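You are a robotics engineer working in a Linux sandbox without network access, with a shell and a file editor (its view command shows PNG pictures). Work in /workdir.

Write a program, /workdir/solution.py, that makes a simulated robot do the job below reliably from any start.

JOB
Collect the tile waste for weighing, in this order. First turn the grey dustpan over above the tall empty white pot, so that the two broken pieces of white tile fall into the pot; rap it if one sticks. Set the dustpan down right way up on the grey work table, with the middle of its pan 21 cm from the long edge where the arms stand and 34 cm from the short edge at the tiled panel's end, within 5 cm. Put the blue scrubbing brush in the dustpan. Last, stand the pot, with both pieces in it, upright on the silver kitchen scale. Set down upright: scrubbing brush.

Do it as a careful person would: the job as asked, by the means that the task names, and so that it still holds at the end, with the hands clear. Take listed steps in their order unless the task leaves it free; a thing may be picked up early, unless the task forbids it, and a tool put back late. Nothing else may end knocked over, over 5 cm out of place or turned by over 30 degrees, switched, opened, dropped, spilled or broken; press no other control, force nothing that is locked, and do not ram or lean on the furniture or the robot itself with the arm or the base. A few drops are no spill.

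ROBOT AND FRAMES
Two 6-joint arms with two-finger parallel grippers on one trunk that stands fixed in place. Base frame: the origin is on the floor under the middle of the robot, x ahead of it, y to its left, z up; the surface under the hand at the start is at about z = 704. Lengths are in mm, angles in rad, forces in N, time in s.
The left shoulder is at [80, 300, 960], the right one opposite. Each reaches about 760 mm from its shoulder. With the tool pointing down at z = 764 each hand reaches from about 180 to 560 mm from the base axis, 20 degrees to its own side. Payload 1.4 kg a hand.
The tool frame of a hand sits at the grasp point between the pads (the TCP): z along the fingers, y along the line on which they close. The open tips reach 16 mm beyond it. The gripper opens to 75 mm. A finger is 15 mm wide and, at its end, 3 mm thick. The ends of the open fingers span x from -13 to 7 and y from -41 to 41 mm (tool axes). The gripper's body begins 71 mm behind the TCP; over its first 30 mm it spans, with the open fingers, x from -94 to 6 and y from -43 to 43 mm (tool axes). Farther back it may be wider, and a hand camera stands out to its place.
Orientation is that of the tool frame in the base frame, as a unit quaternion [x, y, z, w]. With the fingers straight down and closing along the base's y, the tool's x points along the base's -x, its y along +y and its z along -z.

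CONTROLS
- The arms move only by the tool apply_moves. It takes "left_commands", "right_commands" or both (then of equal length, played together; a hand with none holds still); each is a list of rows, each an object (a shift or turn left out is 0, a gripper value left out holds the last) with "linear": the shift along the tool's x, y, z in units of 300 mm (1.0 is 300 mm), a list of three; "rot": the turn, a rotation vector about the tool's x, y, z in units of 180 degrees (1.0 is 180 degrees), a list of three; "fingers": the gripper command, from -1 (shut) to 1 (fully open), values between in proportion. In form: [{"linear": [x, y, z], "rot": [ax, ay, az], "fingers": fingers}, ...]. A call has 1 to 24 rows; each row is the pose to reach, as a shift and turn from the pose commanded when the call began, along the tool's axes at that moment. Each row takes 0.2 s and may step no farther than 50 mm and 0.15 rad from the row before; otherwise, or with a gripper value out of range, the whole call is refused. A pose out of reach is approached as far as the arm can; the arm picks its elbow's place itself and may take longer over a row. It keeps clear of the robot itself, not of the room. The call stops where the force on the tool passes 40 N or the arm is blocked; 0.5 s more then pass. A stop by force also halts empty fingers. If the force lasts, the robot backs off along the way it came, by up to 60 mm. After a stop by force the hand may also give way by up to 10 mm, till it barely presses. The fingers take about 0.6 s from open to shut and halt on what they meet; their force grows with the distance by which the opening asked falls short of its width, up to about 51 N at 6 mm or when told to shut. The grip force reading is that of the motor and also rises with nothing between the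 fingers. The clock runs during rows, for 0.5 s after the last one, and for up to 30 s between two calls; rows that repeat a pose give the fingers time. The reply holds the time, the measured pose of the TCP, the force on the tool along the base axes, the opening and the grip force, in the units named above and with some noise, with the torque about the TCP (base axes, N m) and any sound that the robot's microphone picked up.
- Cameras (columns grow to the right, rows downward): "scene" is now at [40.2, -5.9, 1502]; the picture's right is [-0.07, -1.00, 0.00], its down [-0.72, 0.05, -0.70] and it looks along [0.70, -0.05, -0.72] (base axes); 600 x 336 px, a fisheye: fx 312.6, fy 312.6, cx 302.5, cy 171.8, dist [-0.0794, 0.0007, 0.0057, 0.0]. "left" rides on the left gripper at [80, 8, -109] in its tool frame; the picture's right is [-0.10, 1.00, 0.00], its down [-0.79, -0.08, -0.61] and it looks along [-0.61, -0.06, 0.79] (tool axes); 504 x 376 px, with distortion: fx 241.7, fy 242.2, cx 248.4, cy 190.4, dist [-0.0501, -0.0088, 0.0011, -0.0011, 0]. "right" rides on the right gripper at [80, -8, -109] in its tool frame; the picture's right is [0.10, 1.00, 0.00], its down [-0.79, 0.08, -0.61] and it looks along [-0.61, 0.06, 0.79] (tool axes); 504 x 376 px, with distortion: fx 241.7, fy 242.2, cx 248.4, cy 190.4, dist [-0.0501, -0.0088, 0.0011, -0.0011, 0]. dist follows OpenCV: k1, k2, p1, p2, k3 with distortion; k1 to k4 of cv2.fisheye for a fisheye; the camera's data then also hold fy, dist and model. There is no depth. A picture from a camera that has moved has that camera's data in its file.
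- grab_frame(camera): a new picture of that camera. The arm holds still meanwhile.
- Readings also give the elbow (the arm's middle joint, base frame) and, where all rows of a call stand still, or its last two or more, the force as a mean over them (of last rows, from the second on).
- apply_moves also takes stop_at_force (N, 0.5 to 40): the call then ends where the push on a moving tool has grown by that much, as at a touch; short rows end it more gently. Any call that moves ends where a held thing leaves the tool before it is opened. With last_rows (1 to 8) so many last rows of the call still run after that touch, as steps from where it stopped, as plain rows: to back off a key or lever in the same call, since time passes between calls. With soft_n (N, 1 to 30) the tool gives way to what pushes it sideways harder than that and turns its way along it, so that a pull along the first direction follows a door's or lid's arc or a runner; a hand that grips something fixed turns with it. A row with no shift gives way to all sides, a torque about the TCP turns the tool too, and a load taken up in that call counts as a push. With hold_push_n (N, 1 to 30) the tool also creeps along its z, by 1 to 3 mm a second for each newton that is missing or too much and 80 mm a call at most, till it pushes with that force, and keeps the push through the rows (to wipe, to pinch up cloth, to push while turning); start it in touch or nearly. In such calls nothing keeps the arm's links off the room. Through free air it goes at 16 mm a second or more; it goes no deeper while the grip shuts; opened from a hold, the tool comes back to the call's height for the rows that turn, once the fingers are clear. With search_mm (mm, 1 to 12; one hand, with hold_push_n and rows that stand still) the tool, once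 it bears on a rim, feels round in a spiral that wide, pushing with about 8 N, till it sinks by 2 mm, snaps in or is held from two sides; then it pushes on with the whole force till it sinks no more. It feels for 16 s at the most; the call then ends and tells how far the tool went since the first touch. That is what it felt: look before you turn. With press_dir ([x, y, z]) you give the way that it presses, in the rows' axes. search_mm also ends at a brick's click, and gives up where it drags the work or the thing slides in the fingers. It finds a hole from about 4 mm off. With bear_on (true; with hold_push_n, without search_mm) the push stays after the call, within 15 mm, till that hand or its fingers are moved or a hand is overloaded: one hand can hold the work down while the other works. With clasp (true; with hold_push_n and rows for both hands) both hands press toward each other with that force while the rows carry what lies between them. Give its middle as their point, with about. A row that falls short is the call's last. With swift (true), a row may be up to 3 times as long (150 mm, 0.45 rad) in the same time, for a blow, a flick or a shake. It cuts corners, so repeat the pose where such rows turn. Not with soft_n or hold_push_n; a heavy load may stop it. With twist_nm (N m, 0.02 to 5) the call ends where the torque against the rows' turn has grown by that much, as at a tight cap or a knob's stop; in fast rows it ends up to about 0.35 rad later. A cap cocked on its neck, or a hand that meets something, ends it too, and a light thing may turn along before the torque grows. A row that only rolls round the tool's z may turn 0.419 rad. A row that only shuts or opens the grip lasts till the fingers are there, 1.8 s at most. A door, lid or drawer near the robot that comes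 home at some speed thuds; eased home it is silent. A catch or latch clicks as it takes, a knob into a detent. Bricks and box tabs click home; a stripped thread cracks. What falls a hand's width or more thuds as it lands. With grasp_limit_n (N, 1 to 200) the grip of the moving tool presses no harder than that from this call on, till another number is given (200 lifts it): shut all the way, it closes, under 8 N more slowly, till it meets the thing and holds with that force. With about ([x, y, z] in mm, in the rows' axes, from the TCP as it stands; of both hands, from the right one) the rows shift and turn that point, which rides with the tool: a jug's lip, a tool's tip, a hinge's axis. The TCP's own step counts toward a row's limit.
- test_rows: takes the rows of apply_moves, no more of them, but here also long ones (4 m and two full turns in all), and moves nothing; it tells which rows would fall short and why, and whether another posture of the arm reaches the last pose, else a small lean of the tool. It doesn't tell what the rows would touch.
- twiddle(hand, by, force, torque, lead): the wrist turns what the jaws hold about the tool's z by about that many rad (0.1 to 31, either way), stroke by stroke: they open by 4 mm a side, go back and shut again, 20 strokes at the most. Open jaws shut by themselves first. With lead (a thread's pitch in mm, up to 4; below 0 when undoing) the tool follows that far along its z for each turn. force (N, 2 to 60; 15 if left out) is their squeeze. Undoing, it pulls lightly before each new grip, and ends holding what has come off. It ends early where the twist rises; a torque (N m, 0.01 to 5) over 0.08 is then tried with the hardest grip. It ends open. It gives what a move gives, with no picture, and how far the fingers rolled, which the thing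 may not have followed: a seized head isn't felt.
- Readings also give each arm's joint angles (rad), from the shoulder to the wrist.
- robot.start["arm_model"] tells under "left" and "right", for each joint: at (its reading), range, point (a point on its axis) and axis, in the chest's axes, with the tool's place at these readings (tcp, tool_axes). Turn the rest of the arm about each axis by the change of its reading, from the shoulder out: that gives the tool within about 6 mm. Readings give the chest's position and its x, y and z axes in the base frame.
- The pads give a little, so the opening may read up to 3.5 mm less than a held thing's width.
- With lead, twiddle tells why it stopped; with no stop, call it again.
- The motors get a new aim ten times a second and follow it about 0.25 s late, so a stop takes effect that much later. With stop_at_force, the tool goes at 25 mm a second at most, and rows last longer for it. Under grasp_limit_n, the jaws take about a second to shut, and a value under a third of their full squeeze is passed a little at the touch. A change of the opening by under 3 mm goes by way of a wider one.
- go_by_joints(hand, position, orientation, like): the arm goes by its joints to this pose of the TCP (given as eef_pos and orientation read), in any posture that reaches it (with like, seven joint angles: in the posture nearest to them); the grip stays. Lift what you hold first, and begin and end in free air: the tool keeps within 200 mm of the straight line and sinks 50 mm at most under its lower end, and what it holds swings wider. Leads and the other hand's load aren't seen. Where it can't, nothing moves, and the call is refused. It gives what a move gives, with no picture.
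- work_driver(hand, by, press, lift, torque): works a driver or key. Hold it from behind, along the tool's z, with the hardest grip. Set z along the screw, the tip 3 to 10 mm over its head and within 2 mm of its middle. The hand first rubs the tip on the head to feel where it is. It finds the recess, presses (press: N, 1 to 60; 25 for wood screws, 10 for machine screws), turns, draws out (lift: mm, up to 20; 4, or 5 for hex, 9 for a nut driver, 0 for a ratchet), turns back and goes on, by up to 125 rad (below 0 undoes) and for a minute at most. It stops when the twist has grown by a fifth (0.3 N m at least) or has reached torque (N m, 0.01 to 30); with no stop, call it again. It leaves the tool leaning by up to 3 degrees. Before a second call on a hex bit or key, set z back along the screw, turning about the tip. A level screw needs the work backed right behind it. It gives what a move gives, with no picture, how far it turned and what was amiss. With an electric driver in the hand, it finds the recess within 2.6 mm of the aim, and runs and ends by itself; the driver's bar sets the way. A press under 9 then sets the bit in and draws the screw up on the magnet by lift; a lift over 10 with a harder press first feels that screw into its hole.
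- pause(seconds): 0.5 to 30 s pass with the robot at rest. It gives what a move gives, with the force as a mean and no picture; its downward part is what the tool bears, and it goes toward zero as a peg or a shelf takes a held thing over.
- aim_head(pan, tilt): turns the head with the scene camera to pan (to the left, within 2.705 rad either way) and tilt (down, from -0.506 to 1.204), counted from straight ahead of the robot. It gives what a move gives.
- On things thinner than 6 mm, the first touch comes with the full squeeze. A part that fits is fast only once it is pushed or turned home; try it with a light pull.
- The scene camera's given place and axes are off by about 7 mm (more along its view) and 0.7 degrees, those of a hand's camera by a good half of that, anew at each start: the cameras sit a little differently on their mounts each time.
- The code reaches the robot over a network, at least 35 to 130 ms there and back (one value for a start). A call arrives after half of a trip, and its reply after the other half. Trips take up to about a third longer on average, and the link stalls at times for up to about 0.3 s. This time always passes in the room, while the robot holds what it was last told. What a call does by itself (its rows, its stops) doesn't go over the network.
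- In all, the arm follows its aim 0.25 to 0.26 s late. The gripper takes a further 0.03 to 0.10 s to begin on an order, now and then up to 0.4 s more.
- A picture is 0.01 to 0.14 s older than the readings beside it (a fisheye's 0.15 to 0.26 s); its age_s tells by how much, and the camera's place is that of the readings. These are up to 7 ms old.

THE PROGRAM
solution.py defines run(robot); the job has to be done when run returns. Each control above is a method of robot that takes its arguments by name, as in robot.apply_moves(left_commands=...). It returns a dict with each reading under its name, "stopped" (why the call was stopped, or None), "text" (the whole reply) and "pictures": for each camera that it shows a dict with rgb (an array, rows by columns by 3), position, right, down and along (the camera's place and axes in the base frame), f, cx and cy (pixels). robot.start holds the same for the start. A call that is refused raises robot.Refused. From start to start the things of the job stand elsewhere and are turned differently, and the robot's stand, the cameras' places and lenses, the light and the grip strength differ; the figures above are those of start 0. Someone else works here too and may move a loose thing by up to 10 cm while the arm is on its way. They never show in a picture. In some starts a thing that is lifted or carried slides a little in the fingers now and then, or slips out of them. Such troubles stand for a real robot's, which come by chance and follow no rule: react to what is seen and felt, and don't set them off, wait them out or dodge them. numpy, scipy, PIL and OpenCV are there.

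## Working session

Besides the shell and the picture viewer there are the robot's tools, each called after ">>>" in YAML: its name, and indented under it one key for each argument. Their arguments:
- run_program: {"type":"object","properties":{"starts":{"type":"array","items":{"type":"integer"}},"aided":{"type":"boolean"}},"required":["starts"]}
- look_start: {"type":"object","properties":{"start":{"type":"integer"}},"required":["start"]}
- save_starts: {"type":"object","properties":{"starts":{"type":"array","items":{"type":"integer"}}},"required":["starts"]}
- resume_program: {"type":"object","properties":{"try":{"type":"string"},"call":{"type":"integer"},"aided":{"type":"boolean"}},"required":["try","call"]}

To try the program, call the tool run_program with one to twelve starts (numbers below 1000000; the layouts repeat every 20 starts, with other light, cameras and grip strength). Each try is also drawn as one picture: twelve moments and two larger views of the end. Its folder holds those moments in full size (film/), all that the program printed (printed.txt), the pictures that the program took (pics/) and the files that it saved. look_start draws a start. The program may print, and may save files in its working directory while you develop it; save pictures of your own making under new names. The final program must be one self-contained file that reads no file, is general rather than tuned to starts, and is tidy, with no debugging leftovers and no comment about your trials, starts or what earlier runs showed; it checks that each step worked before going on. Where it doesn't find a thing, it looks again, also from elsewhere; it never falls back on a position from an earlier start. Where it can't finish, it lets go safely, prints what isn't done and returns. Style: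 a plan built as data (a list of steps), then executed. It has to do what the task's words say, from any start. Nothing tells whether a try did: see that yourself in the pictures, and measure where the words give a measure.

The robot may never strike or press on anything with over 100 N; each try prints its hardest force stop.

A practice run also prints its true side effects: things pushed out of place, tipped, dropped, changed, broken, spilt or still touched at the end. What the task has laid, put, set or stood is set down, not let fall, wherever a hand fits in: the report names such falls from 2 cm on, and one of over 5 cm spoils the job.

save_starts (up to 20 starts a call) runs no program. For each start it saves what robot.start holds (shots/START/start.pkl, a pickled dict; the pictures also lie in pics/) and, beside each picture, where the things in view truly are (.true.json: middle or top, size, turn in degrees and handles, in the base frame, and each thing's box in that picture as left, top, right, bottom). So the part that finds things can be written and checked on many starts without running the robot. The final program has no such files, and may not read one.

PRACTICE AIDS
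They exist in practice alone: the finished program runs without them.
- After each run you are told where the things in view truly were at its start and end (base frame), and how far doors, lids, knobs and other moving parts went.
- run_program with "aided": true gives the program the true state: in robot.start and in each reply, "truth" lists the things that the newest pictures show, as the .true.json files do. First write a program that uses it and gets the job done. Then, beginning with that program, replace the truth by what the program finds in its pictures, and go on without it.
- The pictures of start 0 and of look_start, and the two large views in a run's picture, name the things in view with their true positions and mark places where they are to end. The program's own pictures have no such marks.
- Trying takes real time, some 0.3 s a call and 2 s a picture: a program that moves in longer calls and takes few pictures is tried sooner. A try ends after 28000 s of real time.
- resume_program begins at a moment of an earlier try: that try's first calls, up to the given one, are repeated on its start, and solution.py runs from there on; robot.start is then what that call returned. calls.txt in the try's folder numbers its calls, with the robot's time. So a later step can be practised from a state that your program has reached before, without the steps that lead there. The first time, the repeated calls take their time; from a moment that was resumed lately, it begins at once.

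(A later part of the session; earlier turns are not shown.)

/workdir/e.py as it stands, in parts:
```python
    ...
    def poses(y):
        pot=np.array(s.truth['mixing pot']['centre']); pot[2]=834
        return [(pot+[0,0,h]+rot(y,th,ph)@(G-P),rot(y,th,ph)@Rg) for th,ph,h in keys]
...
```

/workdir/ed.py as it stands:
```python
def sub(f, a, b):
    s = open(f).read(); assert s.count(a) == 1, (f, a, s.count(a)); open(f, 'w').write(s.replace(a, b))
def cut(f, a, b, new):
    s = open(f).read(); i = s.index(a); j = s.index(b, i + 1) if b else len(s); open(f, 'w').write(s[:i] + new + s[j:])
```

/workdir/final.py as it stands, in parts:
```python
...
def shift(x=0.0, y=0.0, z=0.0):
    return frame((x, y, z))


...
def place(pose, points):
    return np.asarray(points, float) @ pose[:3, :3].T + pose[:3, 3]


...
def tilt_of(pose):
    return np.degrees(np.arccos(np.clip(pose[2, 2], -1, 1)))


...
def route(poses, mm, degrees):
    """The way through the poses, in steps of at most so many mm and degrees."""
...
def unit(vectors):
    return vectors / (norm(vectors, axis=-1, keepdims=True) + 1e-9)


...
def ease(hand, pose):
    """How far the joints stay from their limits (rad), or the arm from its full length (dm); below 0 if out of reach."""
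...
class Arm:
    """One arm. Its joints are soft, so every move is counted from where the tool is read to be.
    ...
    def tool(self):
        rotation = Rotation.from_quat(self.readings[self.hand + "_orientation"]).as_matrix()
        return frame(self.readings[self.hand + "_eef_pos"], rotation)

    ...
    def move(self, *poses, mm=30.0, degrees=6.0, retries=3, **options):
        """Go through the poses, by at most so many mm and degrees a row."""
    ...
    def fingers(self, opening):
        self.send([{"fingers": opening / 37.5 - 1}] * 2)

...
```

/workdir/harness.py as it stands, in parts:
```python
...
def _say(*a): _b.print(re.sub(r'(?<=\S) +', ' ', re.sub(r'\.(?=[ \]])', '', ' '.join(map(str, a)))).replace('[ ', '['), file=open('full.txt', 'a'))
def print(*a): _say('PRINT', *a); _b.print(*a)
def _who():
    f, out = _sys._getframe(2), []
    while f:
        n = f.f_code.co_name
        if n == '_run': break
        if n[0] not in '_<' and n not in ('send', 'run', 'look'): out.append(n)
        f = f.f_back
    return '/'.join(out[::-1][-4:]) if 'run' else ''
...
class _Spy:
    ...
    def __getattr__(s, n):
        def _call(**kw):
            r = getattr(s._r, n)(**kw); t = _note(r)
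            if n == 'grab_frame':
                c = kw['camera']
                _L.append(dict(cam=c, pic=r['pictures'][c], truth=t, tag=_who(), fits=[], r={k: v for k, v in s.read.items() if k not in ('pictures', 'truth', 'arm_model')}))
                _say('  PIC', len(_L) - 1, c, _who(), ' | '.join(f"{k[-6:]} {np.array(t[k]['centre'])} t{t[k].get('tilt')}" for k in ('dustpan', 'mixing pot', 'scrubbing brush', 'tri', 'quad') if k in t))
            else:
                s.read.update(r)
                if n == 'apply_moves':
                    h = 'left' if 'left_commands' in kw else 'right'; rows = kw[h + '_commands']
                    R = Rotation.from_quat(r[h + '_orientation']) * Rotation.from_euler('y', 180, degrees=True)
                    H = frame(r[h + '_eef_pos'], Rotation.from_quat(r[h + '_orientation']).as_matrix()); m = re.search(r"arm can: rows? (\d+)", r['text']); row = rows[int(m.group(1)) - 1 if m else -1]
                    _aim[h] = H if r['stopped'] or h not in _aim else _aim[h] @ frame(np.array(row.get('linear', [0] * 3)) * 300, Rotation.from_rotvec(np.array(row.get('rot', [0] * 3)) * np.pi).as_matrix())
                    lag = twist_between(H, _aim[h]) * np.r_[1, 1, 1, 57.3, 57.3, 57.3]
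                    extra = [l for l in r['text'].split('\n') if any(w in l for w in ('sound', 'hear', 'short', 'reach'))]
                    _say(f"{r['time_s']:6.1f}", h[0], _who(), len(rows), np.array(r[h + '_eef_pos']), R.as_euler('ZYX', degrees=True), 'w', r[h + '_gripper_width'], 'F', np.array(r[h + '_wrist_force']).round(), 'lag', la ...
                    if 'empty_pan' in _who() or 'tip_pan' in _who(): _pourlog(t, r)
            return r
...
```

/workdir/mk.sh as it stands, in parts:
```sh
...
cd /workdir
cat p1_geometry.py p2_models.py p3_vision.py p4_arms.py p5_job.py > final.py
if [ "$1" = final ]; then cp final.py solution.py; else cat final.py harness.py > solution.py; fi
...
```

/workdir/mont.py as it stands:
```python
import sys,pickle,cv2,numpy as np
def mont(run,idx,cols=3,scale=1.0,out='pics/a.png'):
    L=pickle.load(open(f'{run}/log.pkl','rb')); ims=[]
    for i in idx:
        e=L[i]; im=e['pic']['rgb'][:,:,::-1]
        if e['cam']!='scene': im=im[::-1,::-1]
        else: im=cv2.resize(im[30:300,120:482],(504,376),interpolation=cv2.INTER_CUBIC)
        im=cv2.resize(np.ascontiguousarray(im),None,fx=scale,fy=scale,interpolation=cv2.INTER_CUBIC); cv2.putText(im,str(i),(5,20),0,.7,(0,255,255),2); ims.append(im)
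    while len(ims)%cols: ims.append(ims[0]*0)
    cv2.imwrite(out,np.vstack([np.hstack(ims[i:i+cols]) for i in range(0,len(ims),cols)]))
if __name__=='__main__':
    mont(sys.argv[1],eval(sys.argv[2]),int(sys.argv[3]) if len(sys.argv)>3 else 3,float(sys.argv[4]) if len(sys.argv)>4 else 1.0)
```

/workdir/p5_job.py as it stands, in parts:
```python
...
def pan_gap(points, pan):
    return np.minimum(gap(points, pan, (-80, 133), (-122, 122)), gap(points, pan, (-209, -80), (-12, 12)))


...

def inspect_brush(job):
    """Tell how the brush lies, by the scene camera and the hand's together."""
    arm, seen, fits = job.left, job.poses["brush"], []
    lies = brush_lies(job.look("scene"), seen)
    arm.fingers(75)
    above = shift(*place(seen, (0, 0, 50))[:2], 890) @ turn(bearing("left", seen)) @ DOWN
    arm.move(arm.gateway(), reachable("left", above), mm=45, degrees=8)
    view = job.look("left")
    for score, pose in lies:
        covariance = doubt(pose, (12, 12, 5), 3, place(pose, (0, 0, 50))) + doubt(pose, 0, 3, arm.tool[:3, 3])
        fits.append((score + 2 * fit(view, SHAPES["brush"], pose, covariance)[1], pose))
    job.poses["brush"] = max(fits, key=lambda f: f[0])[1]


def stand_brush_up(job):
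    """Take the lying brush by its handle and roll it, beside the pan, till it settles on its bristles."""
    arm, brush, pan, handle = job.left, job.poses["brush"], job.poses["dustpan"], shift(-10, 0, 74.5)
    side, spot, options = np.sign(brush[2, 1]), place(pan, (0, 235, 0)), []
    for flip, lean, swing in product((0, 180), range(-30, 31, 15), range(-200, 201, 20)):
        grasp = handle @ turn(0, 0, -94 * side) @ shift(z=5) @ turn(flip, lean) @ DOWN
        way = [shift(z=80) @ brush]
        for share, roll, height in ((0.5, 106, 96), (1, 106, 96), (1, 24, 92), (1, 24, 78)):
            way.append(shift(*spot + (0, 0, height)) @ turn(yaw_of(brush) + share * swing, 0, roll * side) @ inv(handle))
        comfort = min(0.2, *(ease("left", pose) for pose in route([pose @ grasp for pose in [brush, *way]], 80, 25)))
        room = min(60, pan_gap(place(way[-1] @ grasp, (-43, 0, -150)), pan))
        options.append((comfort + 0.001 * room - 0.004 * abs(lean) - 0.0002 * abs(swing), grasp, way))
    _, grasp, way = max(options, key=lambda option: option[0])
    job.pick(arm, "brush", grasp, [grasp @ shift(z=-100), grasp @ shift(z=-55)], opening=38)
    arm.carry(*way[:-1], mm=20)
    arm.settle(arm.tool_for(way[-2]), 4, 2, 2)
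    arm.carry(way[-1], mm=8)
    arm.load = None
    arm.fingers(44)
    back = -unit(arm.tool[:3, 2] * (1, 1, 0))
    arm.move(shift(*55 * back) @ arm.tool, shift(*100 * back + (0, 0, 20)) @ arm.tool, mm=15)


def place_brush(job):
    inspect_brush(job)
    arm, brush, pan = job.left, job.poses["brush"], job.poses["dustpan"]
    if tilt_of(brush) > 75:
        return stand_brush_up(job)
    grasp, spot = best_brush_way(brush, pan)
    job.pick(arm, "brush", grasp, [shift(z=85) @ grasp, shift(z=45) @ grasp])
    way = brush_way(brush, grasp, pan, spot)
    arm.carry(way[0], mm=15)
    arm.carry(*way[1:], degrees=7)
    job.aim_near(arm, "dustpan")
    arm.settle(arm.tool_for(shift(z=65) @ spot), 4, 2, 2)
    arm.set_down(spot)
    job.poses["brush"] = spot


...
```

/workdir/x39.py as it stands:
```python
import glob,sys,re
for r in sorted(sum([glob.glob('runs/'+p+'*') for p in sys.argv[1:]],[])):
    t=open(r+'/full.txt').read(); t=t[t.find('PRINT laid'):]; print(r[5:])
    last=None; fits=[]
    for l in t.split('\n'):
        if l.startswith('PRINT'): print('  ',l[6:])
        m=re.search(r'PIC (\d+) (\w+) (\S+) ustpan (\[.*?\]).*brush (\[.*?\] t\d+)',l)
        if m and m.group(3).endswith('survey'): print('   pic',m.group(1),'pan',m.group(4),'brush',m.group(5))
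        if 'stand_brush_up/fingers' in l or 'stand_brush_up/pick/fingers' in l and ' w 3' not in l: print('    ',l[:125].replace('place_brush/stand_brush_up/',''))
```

>>> run_program:
  starts: [226,227,231,235,228,233]
  aided: true

```text
start 226: the program ran to its end; ended at 260 s after 123 calls; force stops 0; side effects: brush tipped; brush on the floor; brush was dropped, not set down; picture: runs/044_start226/film.png
truly, at the start (base frame, mm): dustpan middle [542.0, 197.0, 736.0], turned 0.0 degrees; mixing pot middle [498.0, -72.0, 769.0], turned 143.0 degrees; broken tile piece middle [650.0, 154.0, 714.0], turned -90.0 degrees; broken tile piece middle [562.0, 162.0, 711.0], turned -90.0 degrees; work table front strip top [480.0, -70.0, 704.0], turned -90.0 degrees; scrubbing brush middle [509.0, 456.0, 746.0], turned 118.0 degrees; dustpan top [580.0, 197.0, 709.0], turned 0.0 degrees; kitchen scale pan top [498.0, -273.0, 722.0], turned -90.0 degrees; kitchen scale tare button middle [394.0, -328.0, 723.0], slid to -0.0 (shut 0.0, open 2.0); kitchen scale middle [480.0, -273.0, 713.0], turned -90.0 degrees; rubber mallet middle [700.0, -183.0, 733.0], turned -87.0 degrees; tiling sponge middle [730.0, 425.0, 727.0]
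truly, at the end (base frame, mm): dustpan middle [533.0, 198.0, 736.0], turned 0.0 degrees; mixing pot middle [498.0, -72.0, 769.0], turned 143.0 degrees; broken tile piece middle [640.0, 155.0, 714.0], turned -90.0 degrees; broken tile piece middle [553.0, 163.0, 711.0], turned -90.0 degrees; scrubbing brush middle [506.0, 425.0, 26.0], turned 69.0 degrees; dustpan top [571.0, 198.0, 709.0], turned 0.0 degrees; kitchen scale pan top [498.0, -273.0, 722.0], turned -90.0 degrees; lifter lever middle [459.0, -740.0, 766.0], turned to 48.0 degrees (shut 48.0, open 0.0); suction lifter middle [480.0, -740.0, 760.0], turned -90.0 degrees; kitchen scale tare button middle [394.0, -328.0, 723.0], slid to -0.0 (shut 0.0, open 2.0)
truly, parts that move: kitchen scale tare button slides from 0 (shut) to 2 (open) mm: -0 at the start, -0 to -0 on the way, -0 at the end; lifter lever turns from 48 (shut) to 0 (open) degrees: 48 at the start, 48 to 48 on the way, 48 at the end
laid
Trouble: the brush is not to be seen
Trouble: the brush is not to be seen
Trouble: the brush is not to be seen
Trouble: the brush is not to be seen

start 227: the program ran to its end; ended at 205 s after 107 calls; force stops 0; side effects: none; picture: runs/044_start227/film.png
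truly, at the start (base frame, mm): dustpan middle [475.0, 100.0, 736.0], turned 0.0 degrees; mixing pot middle [436.0, -132.0, 769.0], turned 167.0 degrees; broken tile piece middle [583.0, 57.0, 714.0], turned -90.0 degrees; broken tile piece middle [495.0, 65.0, 711.0], turned -90.0 degrees; work table front strip top [380.0, -70.0, 704.0], turned -90.0 degrees; scrubbing brush middle [329.0, 386.0, 746.0], turned -167.0 degrees; dustpan top [513.0, 100.0, 709.0], turned 0.0 degrees; kitchen scale pan top [431.0, -370.0, 722.0], turned -90.0 degrees; kitchen scale middle [413.0, -370.0, 713.0], turned -90.0 degrees; kitchen scale tare button middle [327.0, -425.0, 723.0], slid to -0.0 (shut 0.0, open 2.0); rubber mallet middle [633.0, -280.0, 733.0], turned -87.0 degrees; tiling sponge middle [630.0, 425.0, 727.0]; notched spreader middle [600.0, -624.0, 739.0], turned -86.0 degrees
truly, at the end (base frame, mm): dustpan middle [423.0, 192.0, 736.0], turned -1.0 degrees; mixing pot middle [436.0, -132.0, 769.0], turned 167.0 degrees; broken tile piece middle [531.0, 148.0, 714.0], turned -91.0 degrees; broken tile piece middle [443.0, 157.0, 711.0], turned -91.0 degrees; work table front strip top [380.0, -70.0, 704.0], turned -90.0 degrees; scrubbing brush middle [464.0, 199.0, 756.0], turned -89.0 degrees; dustpan top [461.0, 192.0, 709.0], turned -1.0 degrees; kitchen scale pan top [431.0, -370.0, 722.0], turned -90.0 degrees; lifter lever middle [359.0, -740.0, 766.0], turned to 48.0 degrees (shut 48.0, open 0.0); suction lifter middle [380.0, -740.0, 760.0], turned -90.0 degrees; kitchen scale middle [413.0, -370.0, 713.0], turned -90.0 degrees; notched spreader middle [600.0, -624.0, 739.0], turned -86.0 degrees; grout float middle [380.0, -920.0, 739.0],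 turned -98.0 degrees
truly, parts that move: kitchen scale tare button slides from 0 (shut) to 2 (open) mm: -0 at the start, -0 to -0 on the way, -0 at the end; lifter lever turns from 48 (shut) to 0 (open) degrees: 48 at the start, 48 to 48 on the way, 48 at the end
laid
Done.

start 231: the program ran to its end; ended at 192 s after 96 calls; force stops 0; side effects: none; picture: runs/044_start231/film.png
truly, at the start (base frame, mm): dustpan middle [492.0, 197.0, 736.0], turned 0.0 degrees; mixing pot middle [478.0, -55.0, 769.0], turned -155.0 degrees; broken tile piece middle [600.0, 154.0, 714.0], turned -90.0 degrees; broken tile piece middle [512.0, 162.0, 711.0], turned -90.0 degrees; work table front strip top [430.0, -20.0, 704.0], turned -90.0 degrees; scrubbing brush middle [388.0, 485.0, 746.0], turned 135.0 degrees; dustpan top [530.0, 197.0, 709.0], turned 0.0 degrees; kitchen scale pan top [448.0, -273.0, 722.0], turned -90.0 degrees; kitchen scale tare button middle [344.0, -328.0, 723.0], slid to -0.0 (shut 0.0, open 2.0); kitchen scale middle [430.0, -273.0, 713.0], turned -90.0 degrees; rubber mallet middle [650.0, -183.0, 733.0], turned -87.0 degrees; tiling sponge middle [680.0, 475.0, 727.0]; notched spreader middle [650.0, -574.0, 739.0], turned -86.0 degrees; lifter lever middle [409.0, -690.0, 766.0], turned to 48.0 degrees (shut 48.0, open 0.0); suction lifter middle [430.0, -690.0, 760.0], turned -90.0 degrees
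truly, at the end (base frame, mm): dustpan middle [467.0, 244.0, 736.0], turned 0.0 degrees; mixing pot middle [478.0, -55.0, 769.0], turned -155.0 degrees; broken tile piece middle [574.0, 200.0, 714.0], turned -90.0 degrees; broken tile piece middle [487.0, 208.0, 711.0], turned -90.0 degrees; work table front strip top [430.0, -20.0, 704.0], turned -90.0 degrees; scrubbing brush middle [510.0, 246.0, 756.0], turned 88.0 degrees; dustpan top [505.0, 243.0, 709.0], turned 0.0 degrees; kitchen scale pan top [448.0, -273.0, 722.0], turned -90.0 degrees; lifter lever middle [409.0, -690.0, 766.0], turned to 48.0 degrees (shut 48.0, open 0.0); suction lifter middle [430.0, -690.0, 760.0], turned -90.0 degrees; grout float middle [430.0, -870.0, 739.0], turned -98.0 degrees; kitchen scale middle [430.0, -273.0, 713.0], turned -90.0 degrees
truly, parts that move: kitchen scale tare button slides from 0 (shut) to 2 (open) mm: -0 at the start, -0 to -0 on the way, -0 at the end; lifter lever turns from 48 (shut) to 0 (open) degrees: 48 at the start, 48 to 48 on the way, 48 at the end
laid
Done.

start 235: the program ran to its end; ended at 298 s after 154 calls; force stops 0; side effects: none; picture: runs/044_start235/film.png
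truly, at the start (base frame, mm): dustpan middle [492.0, 197.0, 736.0], turned 0.0 degrees; mixing pot middle [482.0, -44.0, 769.0], turned 179.0 degrees; broken tile piece middle [600.0, 154.0, 714.0], turned -90.0 degrees; broken tile piece middle [512.0, 162.0, 711.0], turned -90.0 degrees; work table front strip top [430.0, -70.0, 704.0], turned -90.0 degrees; scrubbing brush middle [367.0, 441.0, 746.0], turned -143.0 degrees; dustpan top [530.0, 197.0, 709.0], turned 0.0 degrees; kitchen scale pan top [448.0, -273.0, 722.0], turned -90.0 degrees; kitchen scale tare button middle [344.0, -328.0, 723.0], slid to -0.0 (shut 0.0, open 2.0); kitchen scale middle [430.0, -273.0, 713.0], turned -90.0 degrees; rubber mallet middle [650.0, -183.0, 733.0], turned -87.0 degrees; tiling sponge middle [680.0, 425.0, 727.0]; notched spreader middle [650.0, -624.0, 739.0], turned -86.0 degrees
truly, at the end (base frame, mm): dustpan middle [470.0, 194.0, 736.0], turned 0.0 degrees; mixing pot middle [482.0, -44.0, 769.0], turned 179.0 degrees; broken tile piece middle [578.0, 151.0, 714.0], turned -90.0 degrees; broken tile piece middle [489.0, 158.0, 711.0], turned -88.0 degrees; work table front strip top [430.0, -70.0, 704.0], turned -90.0 degrees; scrubbing brush middle [505.0, 202.0, 756.0], turned -90.0 degrees; dustpan top [508.0, 193.0, 709.0], turned 0.0 degrees; kitchen scale pan top [448.0, -273.0, 722.0], turned -90.0 degrees; tiling sponge middle [680.0, 425.0, 727.0]; lifter lever middle [409.0, -740.0, 766.0], turned to 48.0 degrees (shut 48.0, open 0.0); suction lifter middle [430.0, -740.0, 760.0], turned -90.0 degrees; kitchen scale middle [430.0, -273.0, 713.0], turned -90.0 degrees
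truly, parts that move: kitchen scale tare button slides from 0 (shut) to 2 (open) mm: -0 at the start, -0 to -0 on the way, -0 at the end; lifter lever turns from 48 (shut) to 0 (open) degrees: 48 at the start, 48 to 48 on the way, 48 at the end
laid
Trouble: the brush is not where it was
Trouble: the brush is not where it was

start 228: the program ran to its end; ended at 184 s after 96 calls; force stops 0; side effects: none; picture: runs/044_start228/film.png
truly, at the start (base frame, mm): dustpan middle [507.0, 50.0, 736.0], turned 0.0 degrees; mixing pot middle [448.0, -222.0, 769.0], turned 39.0 degrees; broken tile piece middle [615.0, 7.0, 714.0], turned -90.0 degrees; broken tile piece middle [527.0, 15.0, 711.0], turned -90.0 degrees; work table front strip top [480.0, -120.0, 704.0], turned -90.0 degrees; scrubbing brush middle [554.0, 377.0, 746.0], turned 155.0 degrees; dustpan top [545.0, 50.0, 709.0], turned 0.0 degrees; kitchen scale pan top [463.0, -420.0, 722.0], turned -90.0 degrees; kitchen scale middle [445.0, -420.0, 713.0], turned -90.0 degrees; kitchen scale tare button middle [359.0, -475.0, 723.0], slid to -0.0 (shut 0.0, open 2.0); rubber mallet middle [665.0, -330.0, 733.0], turned -87.0 degrees; tiling sponge middle [730.0, 375.0, 727.0]
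truly, at the end (base frame, mm): dustpan middle [513.0, 145.0, 736.0], turned -1.0 degrees; mixing pot middle [448.0, -222.0, 769.0], turned 39.0 degrees; broken tile piece middle [619.0, 102.0, 714.0], turned -90.0 degrees; broken tile piece middle [531.0, 109.0, 711.0], turned -91.0 degrees; work table front strip top [480.0, -120.0, 704.0], turned -90.0 degrees; scrubbing brush middle [566.0, 144.0, 757.0], turned -91.0 degrees; dustpan top [551.0, 145.0, 709.0], turned -1.0 degrees; kitchen scale pan top [463.0, -420.0, 722.0], turned -90.0 degrees; kitchen scale tare button middle [359.0, -475.0, 723.0], slid to -0.0 (shut 0.0, open 2.0); kitchen scale middle [445.0, -420.0, 713.0], turned -90.0 degrees; lifter lever middle [459.0, -790.0, 766.0], turned to 48.0 degrees (shut 48.0, open 0.0); suction lifter middle [480.0, -790.0, 760.0], turned -90.0 degrees
truly, parts that move: kitchen scale tare button slides from 0 (shut) to 2 (open) mm: -0 at the start, -0 to -0 on the way, -0 at the end; lifter lever turns from 48 (shut) to 0 (open) degrees: 48 at the start, 48 to 48 on the way, 48 at the end
laid
Done.

start 233: the program crashed; ended at 77 s after 41 calls; force stops 0; side effects: scrubbing brush was let fall 4 cm into its place; picture: runs/044_start233/film.png
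truly, at the start (base frame, mm): dustpan middle [534.0, 100.0, 736.0], turned 0.0 degrees; mixing pot middle [526.0, -195.0, 769.0], turned -178.0 degrees; broken tile piece middle [642.0, 57.0, 714.0], turned -90.0 degrees; broken tile piece middle [554.0, 65.0, 711.0], turned -90.0 degrees; work table front strip top [430.0, -70.0, 704.0], turned -90.0 degrees; scrubbing brush middle [534.0, 446.0, 746.0], turned 87.0 degrees; dustpan top [572.0, 100.0, 709.0], turned 0.0 degrees; kitchen scale pan top [490.0, -370.0, 722.0], turned -90.0 degrees; kitchen scale middle [472.0, -370.0, 713.0], turned -90.0 degrees; kitchen scale tare button middle [386.0, -425.0, 723.0], slid to -0.0 (shut 0.0, open 2.0); rubber mallet middle [692.0, -280.0, 733.0], turned -87.0 degrees; tiling sponge middle [680.0, 425.0, 727.0]; notched spreader middle [650.0, -624.0, 739.0], turned -86.0 degrees
truly, at the end (base frame, mm): dustpan middle [462.0, 192.0, 736.0], turned 0.0 degrees; mixing pot middle [526.0, -195.0, 769.0], turned -178.0 degrees; broken tile piece middle [570.0, 150.0, 714.0], turned -90.0 degrees; broken tile piece middle [482.0, 158.0, 711.0], turned -90.0 degrees; work table front strip top [430.0, -70.0, 704.0], turned -90.0 degrees; scrubbing brush middle [504.0, 436.0, 746.0], turned 83.0 degrees; dustpan top [500.0, 192.0, 709.0], turned 0.0 degrees; kitchen scale pan top [490.0, -370.0, 722.0], turned -90.0 degrees; tiling sponge middle [680.0, 425.0, 727.0]; kitchen scale tare button middle [386.0, -425.0, 723.0], slid to -0.0 (shut 0.0, open 2.0); lifter lever middle [409.0, -740.0, 766.0], turned to 48.0 degrees (shut 48.0, open 0.0); suction lifter middle [430.0, -740.0, 760.0], turned -90.0 degrees; kitchen scale middle [472.0, -370.0, 713.0], turned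 -90.0 degrees; front right corner tile middle [952.0, 491.0, 712.0], turned -90.0 degrees
truly, parts that move: kitchen scale tare button slides from 0 (shut) to 2 (open) mm: -0 at the start, -0 to -0 on the way, -0 at the end; lifter lever turns from 48 (shut) to 0 (open) degrees: 48 at the start, 48 to 48 on the way, 48 at the end
Traceback (most recent call last):
  File "solution.py", line 1187, in run
    try: _run(_Spy(robot))
         ~~~~^^^^^^^^^^^^^
  File "solution.py", line 1199, in _run
    way = brush_way(brush, grasp, pan, spot); arm.carry(way[0], mm=15)
                                              ~~~~~~~~~^^^^^^^^^^^^^^^
  File "solution.py", line 541, in carry
    self.move(*map(self.tool_for, load_poses), **pace)
    ~~~~~~~~~^^^^^^^^^^^^^^^^^^^^^^^^^^^^^^^^^^^^^^^^^
  File "solution.py", line 514, in move
    done = self.send([{"linear": list(t[:3] / 300), "rot": list(t[3:] / np.pi)} for t in twists], **options)
  File "solution.py", line 501, in send
    raise Mishap(f"the {name} left the fingers")
<run_path>.Mishap: the brush left the fingers
```

```bash
cd /workdir && python3 x39.py 044_start22 044_start231 044_start235; sed -n '/PRINT laid/,$p' runs/044_start226/full.txt | grep -v "find \(dustpan\|pot\|scale\)\|fit brush" | sed 's/ustpan \[.*| brush/brush/; s/| tri.*//; s/place_brush\///' | cut -c1-190 | sed -n '2,32p'
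```

```text
044_start226
   laid
   pic 10 pan [533 198 736] brush [502 407 730] t106
      119.4 l pick/fingers 2 [479.2 385 732.7] [-59.8 -25.8 16.9] w 17.1 F [-4 -1 2] lag [-1 -3 -5 0 0 
      129.6 l fingers 2 [560.5 436.6 789.3] [37.4 -12.5 -73.4] w 43.9 F [-1 -1 -0] lag [-0 -5 3 -1 -1 -
   pic 16 pan [533 198 736] brush [506 425 26] t106
   Trouble: the brush is not to be seen
   pic 21 pan [533 198 736] brush [506 425 26] t106
   Trouble: the brush is not to be seen
   pic 26 pan [533 198 736] brush [506 425 26] t106
   Trouble: the brush is not to be seen
   pic 31 pan [533 198 736] brush [506 425 26] t106
   Trouble: the brush is not to be seen
044_start227
   laid
   pic 13 pan [423 192 736] brush [476 388 730] t106
      138.6 l pick/fingers 2 [485.7 355.9 730.7] [-3.6 0.5 10.6] w 17.3 F [3 -0 2] lag [-2 1 -2 0 1 -0]
      148.1 l fingers 2 [458.3 432.6 787.6] [37.8 -2 -74.5] w 44.2 F [-1 -1 1] lag [0 -1 3 -1 -0 -0] ea
   pic 19 pan [423 192 736] brush [447 434 746] t0
   pic 26 pan [423 192 736] brush [464 199 756] t5
   Done.
044_start228
   laid
   pic 10 pan [513 146 736] brush [419 389 730] t106
      116.2 l pick/fingers 2 [387.9 395 732.7] [70.8 -22.4 -12.7] w 17.1 F [-1 -1 1] lag [1 0 -1 0 -0 -
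      126.6 l fingers 2 [547 371.4 789.1] [-27.1 -6.2 73 ] w 44.0 F [-0 -0 0] lag [-1 -4 -1 1 0 -0] eas
   pic 16 pan [513 145 736] brush [557 353 746] t0
   pic 23 pan [513 145 736] brush [566 144 757] t6
   Done.
044_start231
   laid
   pic 10 pan [467 245 736] brush [488 463 730] t106
      121.9 l pick/fingers 2 [456.8 466.9 730.4] [90.8 -23.7 -14.2] w 17.3 F [-3 -1 2] lag [-2 -3 -2 0 
      133.2 l fingers 2 [499.9 473.5 795.1] [-8.1 -6.4 75.4] w 44.3 F [-2 1 0] lag [-7 -4 -13 -0 2 -1] 
   pic 16 pan [467 244 736] brush [513 466 746] t0
   pic 23 pan [467 244 736] brush [510 246 756] t5
   Done.
044_start235
   laid
   pic 10 pan [470 194 736] brush [491 393 730] t106
      118.8 l pick/fingers 2 [483.3 364.4 730.2] [-26.9 -11.5 12.8] w 17.2 F [1 -1 0] lag [-0 1 -3 0 -0
      128.5 l fingers 2 [499.3 438.3 786.2] [31.8 -6.7 -72.7] w 44.5 F [-2 -3 0] lag [0 -1 3 -1 -0 0] e
   pic 16 pan [470 194 736] brush [489 407 730] t106
   Trouble: the brush is not where it was
   pic 22 pan [470 194 736] brush [489 407 730] t106
   Trouble: the brush is not where it was
   pic 29 pan [470 194 736] brush [489 407 730] t106
      236.4 l pick/fingers 2 [516.2 391.7 729 ] [49.9 -14.3 13.2] w 17.4 F [-3 -0 2] lag [-9 14 14 -0 0
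      244.6 l fingers 2 [493.2 427.7 789.2] [68.6 -9.5 -71.3] w 44.2 F [-0 -0 2] lag [-6 13 20 -0 -1 -1
   pic 35 pan [470 194 736] brush [474 433 746] t0
  88.2 l let_go/park/move 21 [225.5 578.3 980.4] [60.4 -31.2 -1.3] w 70.0 F [-2 -6 -4] lag [1 -2 0 -0 0 0] ease 0.80 0.79 
  PIC 10 scene review/survey brush [502 407 730] t106 
    find brush (array([530.1, 433.2, 741.3]), 130) [0.77, 0.63, 0.62, 0.57, 0.56]
  PIC 11 scene inspect_brush brush [502 407 730] t106 
 100.0 l inspect_brush/fingers 2 [225.6 579.3 981 ] [60.6 -31.2 -1.3] w 74.9 F [-0 -3 -2] lag [1 -3 -0 -0 0 -0] ease 0.80 0.79 
 102.4 l inspect_brush/move 9 [491.8 405.5 890.2] [16.4 -3.7 -0.5] w 74.9 F [-12 -3 -3] lag [2 -5 0 0 -0 -1] ease 0.27 0.27 
  PIC 12 left inspect_brush brush [502 407 730] t106 
 107.3 l stand_brush_up/pick/fingers 2 [493.8 404.6 894.7] [16.2 -4.1 -0.4] w 37.9 F [-6 -1 -1] lag [-0 -4 -4 -0 0 -0] ease 0.26 0.27 
 110.7 l stand_brush_up/pick/move 14 [435.9 400.8 858.2] [-55.6 -24.5 13.2] w 37.9 F [-5 -1 0] lag [2 -5 -2 -0 0 -1] ease 0.90 0.89 
 111.9 l stand_brush_up/pick/move 3 [441.2 400.6 817.2] [-56.6 -24.5 13.2] w 37.9 F [-3 -2 3] lag [-2 -5 -6 0 0 -1] ease 0.88 0.88 
 112.7 l stand_brush_up/pick/settle/move 1 [439 399.2 813.9] [-56.6 -24.4 13.3] w 37.9 F [3 1 2] lag [-3 -4 -6 0 0 -0] ease 0.89 0.89 
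  PIC 13 left stand_brush_up/pick brush [502 407 730] t106 
 114.7 l stand_brush_up/pick/move 2 [452.3 399.5 781.1] [-58.6 -25.6 15.9] w 37.9 F [-2 -1 3] lag [-2 -5 -5 -0 0 -1] ease 0.88 0.87 
  PIC 14 left stand_brush_up/pick brush [502 407 730] t106 
 116.6 l stand_brush_up/pick/move 3 [475.3 381.8 731.6] [-60.3 -26.2 16 ] w 37.9 F [-5 -1 4] lag [0 -3 -4 0 -0 -0] ease 0.91 0.91 
 117.4 l stand_brush_up/pick/settle/move 1 [479.2 384.8 732.8] [-59.8 -25.9 17 ] w 37.9 F [-3 0 0] lag [-1 -3 -5 0 0 -0] ease 0.92 0.92 
  PIC 15 left stand_brush_up/pick brush [502 407 730] t106 
 119.4 l stand_brush_up/pick/fingers 2 [479.2 385 732.7] [-59.8 -25.8 16.9] w 17.1 F [-4 -1 2] lag [-1 -3 -5 0 0 -0] ease 0.92 0.92 
 124.9 l stand_brush_up/carry/move 24 [555.5 433.8 796.7] [29.2 -24.7 -43.5] w 17.0 F [-3 -2 -0] lag [3 -3 3 -1 -1 -0] ease 0.79 0.77 
 126.6 l stand_brush_up/carry/move 5 [557.6 434.6 790.6] [37.5 -12.4 -70.9] w 17.0 F [-9 -8 3] lag [1 -2 4 -1 -1 -1] ease 0.32 0.29 
 127.4 l stand_brush_up/settle/move 1 [559.5 436.7 797.4] [37.9 -12.5 -73.2] w 17.0 F [-1 -0 -0] lag [1 -3 7 -1 -1 -1] ease 0.28 0.25 
 128.4 l stand_brush_up/carry/move 2 [559.7 436.1 789.2] [37.4 -12.3 -73.4] w 17.0 F [-2 -3 2] lag [0 -4 3 -1 -1 -1] ease 0.28 0.25 
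 129.6 l stand_brush_up/fingers 2 [560.5 436.6 789.3] [37.4 -12.5 -73.4] w 43.9 F [-1 -1 -0] lag [-0 -5 3 -1 -1 -1] ease 0.28 0.25 
 131.8 l stand_brush_up/move 8 [492.8 511.5 805.3] [36.4 -12.3 -73.3] w 43.9 F [-4 -6 1] lag [2 -3 5 -1 -1 0] ease 0.05 0.07 
 135.8 l let_go/park/move 17 [227.5 579.6 978.6] [60.9 -30.1 -1.7] w 43.9 F [-3 -6 -4] lag [1 -1 -1 -0 0 0] ease 0.79 0.78 heard: thud
  PIC 16 scene review/survey brush [506 425 26] t106 
    find brush None [0.2, 0.19, 0.19, 0.19, 0.18]
  PIC 17 scene review/survey/search brush [506 425 26] t106 
    find brush None [0.19, 0.18, 0.17, 0.16, 0.11]
  PIC 18 scene review/survey/search brush [506 425 26] t106 
    find brush None [0.4, 0.35, 0.33, 0.3, 0.29]
```

```bash
cd /workdir && grep -n " 128\.4" runs/044_start226/calls.txt; grep " 12[6-8]\." runs/044_start235/calls.txt; cat > exp7.py <<'E'

def _run(robot):
    R = dict(robot.start); arm = Arm(robot, 'left', R)
    def pics():
        for c in ('left',): robot.grab_frame(camera=c)
    pics(); arm.fingers(44); pics()
    back = -unit(arm.tool[:3, 2] * (1, 1, 0))
    for k in range(4):
        arm.move(shift(*25 * back) @ arm.tool, mm=15); pics()
E
(cat final.py harness.py exp7.py) > solution.py
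```

```text
68:68 128.4 s apply_moves
63 126.2 s apply_moves
64 127.3 s apply_moves
65 128.5 s apply_moves
```

>>> resume_program:
  try: "044_start226"
  call: 68
  aided: true

```text
start 226: the program ran to its end; ended at 134 s after 11 calls; force stops 0; side effects: brush tipped; picture: runs/045_start226/film.png
truly, at the start (base frame, mm): dustpan middle [542.0, 197.0, 736.0], turned 0.0 degrees; mixing pot middle [498.0, -72.0, 769.0], turned 143.0 degrees; broken tile piece middle [650.0, 154.0, 714.0], turned -90.0 degrees; broken tile piece middle [562.0, 162.0, 711.0], turned -90.0 degrees; work table front strip top [480.0, -70.0, 704.0], turned -90.0 degrees; scrubbing brush middle [509.0, 456.0, 746.0], turned 118.0 degrees; dustpan top [580.0, 197.0, 709.0], turned 0.0 degrees; kitchen scale pan top [498.0, -273.0, 722.0], turned -90.0 degrees; kitchen scale tare button middle [394.0, -328.0, 723.0], slid to -0.0 (shut 0.0, open 2.0); kitchen scale middle [480.0, -273.0, 713.0], turned -90.0 degrees; rubber mallet middle [700.0, -183.0, 733.0], turned -87.0 degrees; tiling sponge middle [730.0, 425.0, 727.0]
truly, at the end (base frame, mm): dustpan middle [534.0, 194.0, 736.0], turned 0.0 degrees; mixing pot middle [498.0, -72.0, 769.0], turned 143.0 degrees; broken tile piece middle [641.0, 153.0, 714.0], turned -90.0 degrees; broken tile piece middle [554.0, 160.0, 711.0], turned -90.0 degrees; scrubbing brush middle [546.0, 389.0, 730.0], turned 135.0 degrees; dustpan top [572.0, 194.0, 709.0], turned 0.0 degrees; kitchen scale pan top [498.0, -273.0, 722.0], turned -90.0 degrees; tiling sponge middle [730.0, 425.0, 727.0]; lifter lever middle [459.0, -740.0, 766.0], turned to 48.0 degrees (shut 48.0, open 0.0); suction lifter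 middle [480.0, -740.0, 760.0], turned -90.0 degrees
truly, parts that move: kitchen scale tare button slides from 0 (shut) to 2 (open) mm: -0 at the start, -0 to -0 on the way, -0 at the end; lifter lever turns from 48 (shut) to 0 (open) degrees: 48 at the start, 48 to 48 on the way, 48 at the end
```

>>> resume_program:
  try: "044_start235"
  call: 64
  aided: true

```text
start 235: the program ran to its end; ended at 133 s after 11 calls; force stops 0; side effects: none; picture: runs/046_start235/film.png
truly, at the start (base frame, mm): dustpan middle [492.0, 197.0, 736.0], turned 0.0 degrees; mixing pot middle [482.0, -44.0, 769.0], turned 179.0 degrees; broken tile piece middle [600.0, 154.0, 714.0], turned -90.0 degrees; broken tile piece middle [512.0, 162.0, 711.0], turned -90.0 degrees; work table front strip top [430.0, -70.0, 704.0], turned -90.0 degrees; scrubbing brush middle [367.0, 441.0, 746.0], turned -143.0 degrees; dustpan top [530.0, 197.0, 709.0], turned 0.0 degrees; kitchen scale pan top [448.0, -273.0, 722.0], turned -90.0 degrees; kitchen scale tare button middle [344.0, -328.0, 723.0], slid to -0.0 (shut 0.0, open 2.0); kitchen scale middle [430.0, -273.0, 713.0], turned -90.0 degrees; rubber mallet middle [650.0, -183.0, 733.0], turned -87.0 degrees; tiling sponge middle [680.0, 425.0, 727.0]; notched spreader middle [650.0, -624.0, 739.0], turned -86.0 degrees
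truly, at the end (base frame, mm): dustpan middle [471.0, 194.0, 736.0], turned 0.0 degrees; mixing pot middle [482.0, -44.0, 769.0], turned 179.0 degrees; broken tile piece middle [579.0, 152.0, 714.0], turned -90.0 degrees; broken tile piece middle [492.0, 159.0, 711.0], turned -90.0 degrees; work table front strip top [430.0, -70.0, 704.0], turned -90.0 degrees; scrubbing brush middle [486.0, 457.0, 746.0], turned -161.0 degrees; dustpan top [509.0, 194.0, 709.0], turned 0.0 degrees; kitchen scale pan top [448.0, -273.0, 722.0], turned -90.0 degrees; tiling sponge middle [680.0, 425.0, 727.0]; lifter lever middle [409.0, -740.0, 766.0], turned to 48.0 degrees (shut 48.0, open 0.0); suction lifter middle [430.0, -740.0, 760.0], turned -90.0 degrees; kitchen scale middle [430.0, -273.0, 713.0], turned -90.0 degrees
truly, parts that move: kitchen scale tare button slides from 0 (shut) to 2 (open) mm: -0 at the start, -0 to -0 on the way, -0 at the end; lifter lever turns from 48 (shut) to 0 (open) degrees: 48 at the start, 48 to 48 on the way, 48 at the end
```

```bash
cd /workdir && for r in 045_start226 046_start235; do sed 's/ustpan.*| brush/brush/; s/| tri.*//' runs/$r/full.txt | cut -c1-130; done; python3 - <<'E'
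from mont import *
mont('runs/045_start226',[0,1,2,3],4,.8,'pics/b.png'); mont('runs/046_start235',[0,1,2,3],4,.8,'pics/c.png')
cv2.imwrite('pics/a.png',np.vstack([cv2.imread('pics/b.png'),cv2.imread('pics/c.png')]))
E
```

```text
  PIC 0 left pics brush [546 389 730] t106 
 129.6 l fingers 2 [561.8 436.3 797.6] [37.4 -13.1 -74.6] w 44.1 F [-2 -1 1] lag [0 0 0 0 0 0] ease 0.26 0.26 
  PIC 1 left pics brush [546 389 730] t106 
 130.7 l move 2 [545.3 454.3 796.3] [37.4 -12.8 -73.9] w 44.1 F [-1 -2 -0] lag [0 1 1 -0 -1 -0] ease 0.25 0.24 
  PIC 2 left pics brush [546 389 730] t106 
 131.8 l move 2 [528.5 473.7 795.5] [37.3 -12.7 -73.9] w 44.1 F [-6 -12 4] lag [1 0 2 -0 -1 -0] ease 0.24 0.23 
  PIC 3 left pics brush [546 389 730] t106 
 132.9 l move 2 [511.6 492.7 794.7] [37.2 -12.7 -74.2] w 44.1 F [-6 -10 4] lag [1 0 2 -0 -1 0] ease 0.20 0.20 
  PIC 4 left pics brush [546 389 730] t106 
 134.0 l move 2 [495.2 510.5 793.6] [37.3 -12.6 -74.5] w 44.1 F [0 -1 1] lag [1 1 3 0 -0 0] ease 0.06 0.06 
  PIC 5 left pics brush [546 389 730] t106 
  PIC 0 left pics brush [493 442 758] t23 
 128.3 l fingers 2 [498.7 437.5 787.4] [31.8 -6.6 -72.4] w 43.9 F [1 0 -0] lag [0 0 0 0 0 0] ease 0.28 0.28 
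  PIC 1 left pics brush [492 445 747] t1 
 129.6 l move 2 [485.4 458.9 788.9] [32.1 -6.7 -73.5] w 43.9 F [-5 -10 4] lag [-1 -1 -2 1 1 -0] ease 0.22 0.23 
  PIC 2 left pics brush [486 456 746] t0 
 130.7 l move 2 [474.3 478.6 791.8] [32.6 -6.5 -74.4] w 43.8 F [-3 -8 3] lag [-3 0 -4 2 1 -1] ease -0.01 0.05 
  PIC 3 left pics brush [486 457 746] t0 
 131.8 l move 2 [471.9 482.1 790.6] [32.8 -7 -74.2] w 43.8 F [-4 -8 3] lag [-8 7 -2 1 1 -1] ease -0.01 -0.08 left hand out of reac
  PIC 4 left pics brush [486 457 746] t0 
 132.8 l move 2 [465.5 483 783.8] [33.2 -5.9 -74.1] w 43.8 F [6 8 -4] lag [-8 17 5 2 0 -1] ease 0.01 -0.02 left hand out of reach,
  PIC 5 left pics brush [486 457 746] t0 
```

```bash
cd /workdir && python3 - <<'E'
from ed import *
f='p5_job.py'
sub(f,'''        comfort = min(0.2, *(ease("left", pose) for pose in route([pose @ grasp for pose in [brush, *way]], 80, 25)))
''','''        tools = [pose @ grasp for pose in [brush, *way]]
        comfort = min(0.2, *(ease("left", pose) for pose in route(tools + drawn_back(tools[-1]), 80, 25)))
''')
sub(f,"pan_gap(place(way[-1] @ grasp, (-43, 0, -150)), pan)","pan_gap(place(tools[-1], (-43, 0, -150)), pan)")
sub(f,'''    back = -unit(arm.tool[:3, 2] * (1, 1, 0))
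    arm.move(shift(*55 * back) @ arm.tool, shift(*100 * back + (0, 0, 20)) @ arm.tool, mm=15)
''','''    arm.move(*drawn_back(arm.tool), mm=15)
''')
sub(f,'''def stand_brush_up(job):''','''def drawn_back(tool):
    """The way on which fingers that lie nearly level leave the handle's loop."""
    back = -unit(tool[:3, 2] * (1, 1, 0))
    return [shift(*60 * back) @ tool, shift(*95 * back + (0, 0, 20)) @ tool]


def stand_brush_up(job):''')
sub('harness.py','''                    if 'empty_pan' in _who()''','''                    if 'scrubbing brush' in t and ('brush_up' in _who() and 'pick' not in _who() or 'park' in _who() and t['scrubbing brush']['tilt']): b = t['scrubbing brush']; _say('      TRUE brush', np.array(b['centre']), b['tilt'], b['yaw'], np.array(b['handles'][0]))
                    if 'empty_pan' in _who()''')
s=open('exp6.py').read()
s=s.replace('''            place_brush(job)
''','''            inspect_brush(job)
            if tilt_of(job.poses['brush']) < 75: print('Stands.'); break
            stand_brush_up(job); robot.grab_frame(camera='left')
''')
open('exp6.py','w').write(s)
sub('x39.py',"        if 'stand_brush_up/fingers'","        if 'TRUE brush' in l or 'brush_up/move' in l or 'thud' in l: print('    ',l[:170].replace('place_brush/stand_brush_up/',''))\n        if 'stand_brush_up/fingers'")
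E
./mk.sh; (cat final.py harness.py exp6.py) > solution.py; python3 -c "import solution"
```

```text
1110 final.py
```

>>> run_program:
  starts: [226,235,246]
  aided: true

```text
start 226: the program ran to its end; ended at 107 s after 52 calls; force stops 0; side effects: none; picture: runs/047_start226/film.png
truly, at the start (base frame, mm): dustpan middle [542.0, 197.0, 736.0], turned 0.0 degrees; mixing pot middle [498.0, -72.0, 769.0], turned 143.0 degrees; broken tile piece middle [650.0, 154.0, 714.0], turned -90.0 degrees; broken tile piece middle [562.0, 162.0, 711.0], turned -90.0 degrees; work table front strip top [480.0, -70.0, 704.0], turned -90.0 degrees; scrubbing brush middle [509.0, 456.0, 746.0], turned 118.0 degrees; dustpan top [580.0, 197.0, 709.0], turned 0.0 degrees; kitchen scale pan top [498.0, -273.0, 722.0], turned -90.0 degrees; kitchen scale tare button middle [394.0, -328.0, 723.0], slid to -0.0 (shut 0.0, open 2.0); kitchen scale middle [480.0, -273.0, 713.0], turned -90.0 degrees; rubber mallet middle [700.0, -183.0, 733.0], turned -87.0 degrees; tiling sponge middle [730.0, 425.0, 727.0]
truly, at the end (base frame, mm): dustpan middle [520.0, 192.0, 736.0], turned -1.0 degrees; mixing pot middle [498.0, -72.0, 769.0], turned 143.0 degrees; broken tile piece middle [627.0, 148.0, 714.0], turned -90.0 degrees; broken tile piece middle [540.0, 156.0, 711.0], turned -91.0 degrees; scrubbing brush middle [570.0, 392.0, 746.0], turned 47.0 degrees; dustpan top [558.0, 192.0, 709.0], turned -1.0 degrees; kitchen scale pan top [498.0, -273.0, 722.0], turned -90.0 degrees; tiling sponge middle [730.0, 425.0, 727.0]; lifter lever middle [459.0, -740.0, 766.0], turned to 48.0 degrees (shut 48.0, open 0.0); suction lifter middle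 [480.0, -740.0, 760.0], turned -90.0 degrees
truly, parts that move: kitchen scale tare button slides from 0 (shut) to 2 (open) mm: -0 at the start, -0 to -0 on the way, -0 at the end; lifter lever turns from 48 (shut) to 0 (open) degrees: 48 at the start, 48 to 48 on the way, 48 at the end
laid
Stands.

start 235: the program ran to its end; ended at 157 s after 77 calls; force stops 0; side effects: none; picture: runs/047_start235/film.png
truly, at the start (base frame, mm): dustpan middle [492.0, 197.0, 736.0], turned 0.0 degrees; mixing pot middle [482.0, -44.0, 769.0], turned 179.0 degrees; broken tile piece middle [600.0, 154.0, 714.0], turned -90.0 degrees; broken tile piece middle [512.0, 162.0, 711.0], turned -90.0 degrees; work table front strip top [430.0, -70.0, 704.0], turned -90.0 degrees; scrubbing brush middle [367.0, 441.0, 746.0], turned -143.0 degrees; dustpan top [530.0, 197.0, 709.0], turned 0.0 degrees; kitchen scale pan top [448.0, -273.0, 722.0], turned -90.0 degrees; kitchen scale tare button middle [344.0, -328.0, 723.0], slid to -0.0 (shut 0.0, open 2.0); kitchen scale middle [430.0, -273.0, 713.0], turned -90.0 degrees; rubber mallet middle [650.0, -183.0, 733.0], turned -87.0 degrees; tiling sponge middle [680.0, 425.0, 727.0]; notched spreader middle [650.0, -624.0, 739.0], turned -86.0 degrees
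truly, at the end (base frame, mm): dustpan middle [475.0, 178.0, 736.0], turned 1.0 degrees; mixing pot middle [482.0, -44.0, 769.0], turned 179.0 degrees; broken tile piece middle [583.0, 139.0, 714.0], turned -89.0 degrees; broken tile piece middle [496.0, 144.0, 711.0], turned -89.0 degrees; work table front strip top [430.0, -70.0, 704.0], turned -90.0 degrees; scrubbing brush middle [469.0, 446.0, 746.0], turned -133.0 degrees; dustpan top [513.0, 179.0, 709.0], turned 1.0 degrees; kitchen scale pan top [448.0, -273.0, 722.0], turned -90.0 degrees; tiling sponge middle [680.0, 425.0, 727.0]; lifter lever middle [409.0, -740.0, 766.0], turned to 48.0 degrees (shut 48.0, open 0.0); suction lifter middle [430.0, -740.0, 760.0], turned -90.0 degrees; kitchen scale middle [430.0, -273.0, 713.0], turned -90.0 degrees
truly, parts that move: kitchen scale tare button slides from 0 (shut) to 2 (open) mm: -0 at the start, -0 to -0 on the way, -0 at the end; lifter lever turns from 48 (shut) to 0 (open) degrees: 48 at the start, 48 to 48 on the way, 48 at the end
laid
Stands.

start 246: the program ran to its end; ended at 154 s after 73 calls; force stops 0; side effects: none; picture: runs/047_start246/film.png
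truly, at the start (base frame, mm): dustpan middle [542.0, 197.0, 736.0], turned 0.0 degrees; mixing pot middle [498.0, -72.0, 769.0], turned 143.0 degrees; broken tile piece middle [650.0, 154.0, 714.0], turned -90.0 degrees; broken tile piece middle [562.0, 162.0, 711.0], turned -90.0 degrees; work table front strip top [480.0, -70.0, 704.0], turned -90.0 degrees; scrubbing brush middle [509.0, 456.0, 746.0], turned 118.0 degrees; dustpan top [580.0, 197.0, 709.0], turned 0.0 degrees; kitchen scale pan top [498.0, -273.0, 722.0], turned -90.0 degrees; kitchen scale tare button middle [394.0, -328.0, 723.0], slid to -0.0 (shut 0.0, open 2.0); kitchen scale middle [480.0, -273.0, 713.0], turned -90.0 degrees; rubber mallet middle [700.0, -183.0, 733.0], turned -87.0 degrees; tiling sponge middle [730.0, 425.0, 727.0]
truly, at the end (base frame, mm): dustpan middle [514.0, 194.0, 736.0], turned 0.0 degrees; mixing pot middle [498.0, -72.0, 769.0], turned 143.0 degrees; broken tile piece middle [622.0, 152.0, 714.0], turned -90.0 degrees; broken tile piece middle [534.0, 159.0, 711.0], turned -90.0 degrees; scrubbing brush middle [560.0, 411.0, 746.0], turned -24.0 degrees; dustpan top [552.0, 194.0, 709.0], turned 0.0 degrees; kitchen scale pan top [498.0, -273.0, 722.0], turned -90.0 degrees; tiling sponge middle [730.0, 425.0, 727.0]; lifter lever middle [459.0, -740.0, 766.0], turned to 48.0 degrees (shut 48.0, open 0.0); suction lifter middle [480.0, -740.0, 760.0], turned -90.0 degrees
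truly, parts that move: kitchen scale tare button slides from 0 (shut) to 2 (open) mm: -0 at the start, -0 to -0 on the way, -0 at the end; lifter lever turns from 48 (shut) to 0 (open) degrees: 48 at the start, 48 to 48 on the way, 48 at the end
laid
Stands.
```

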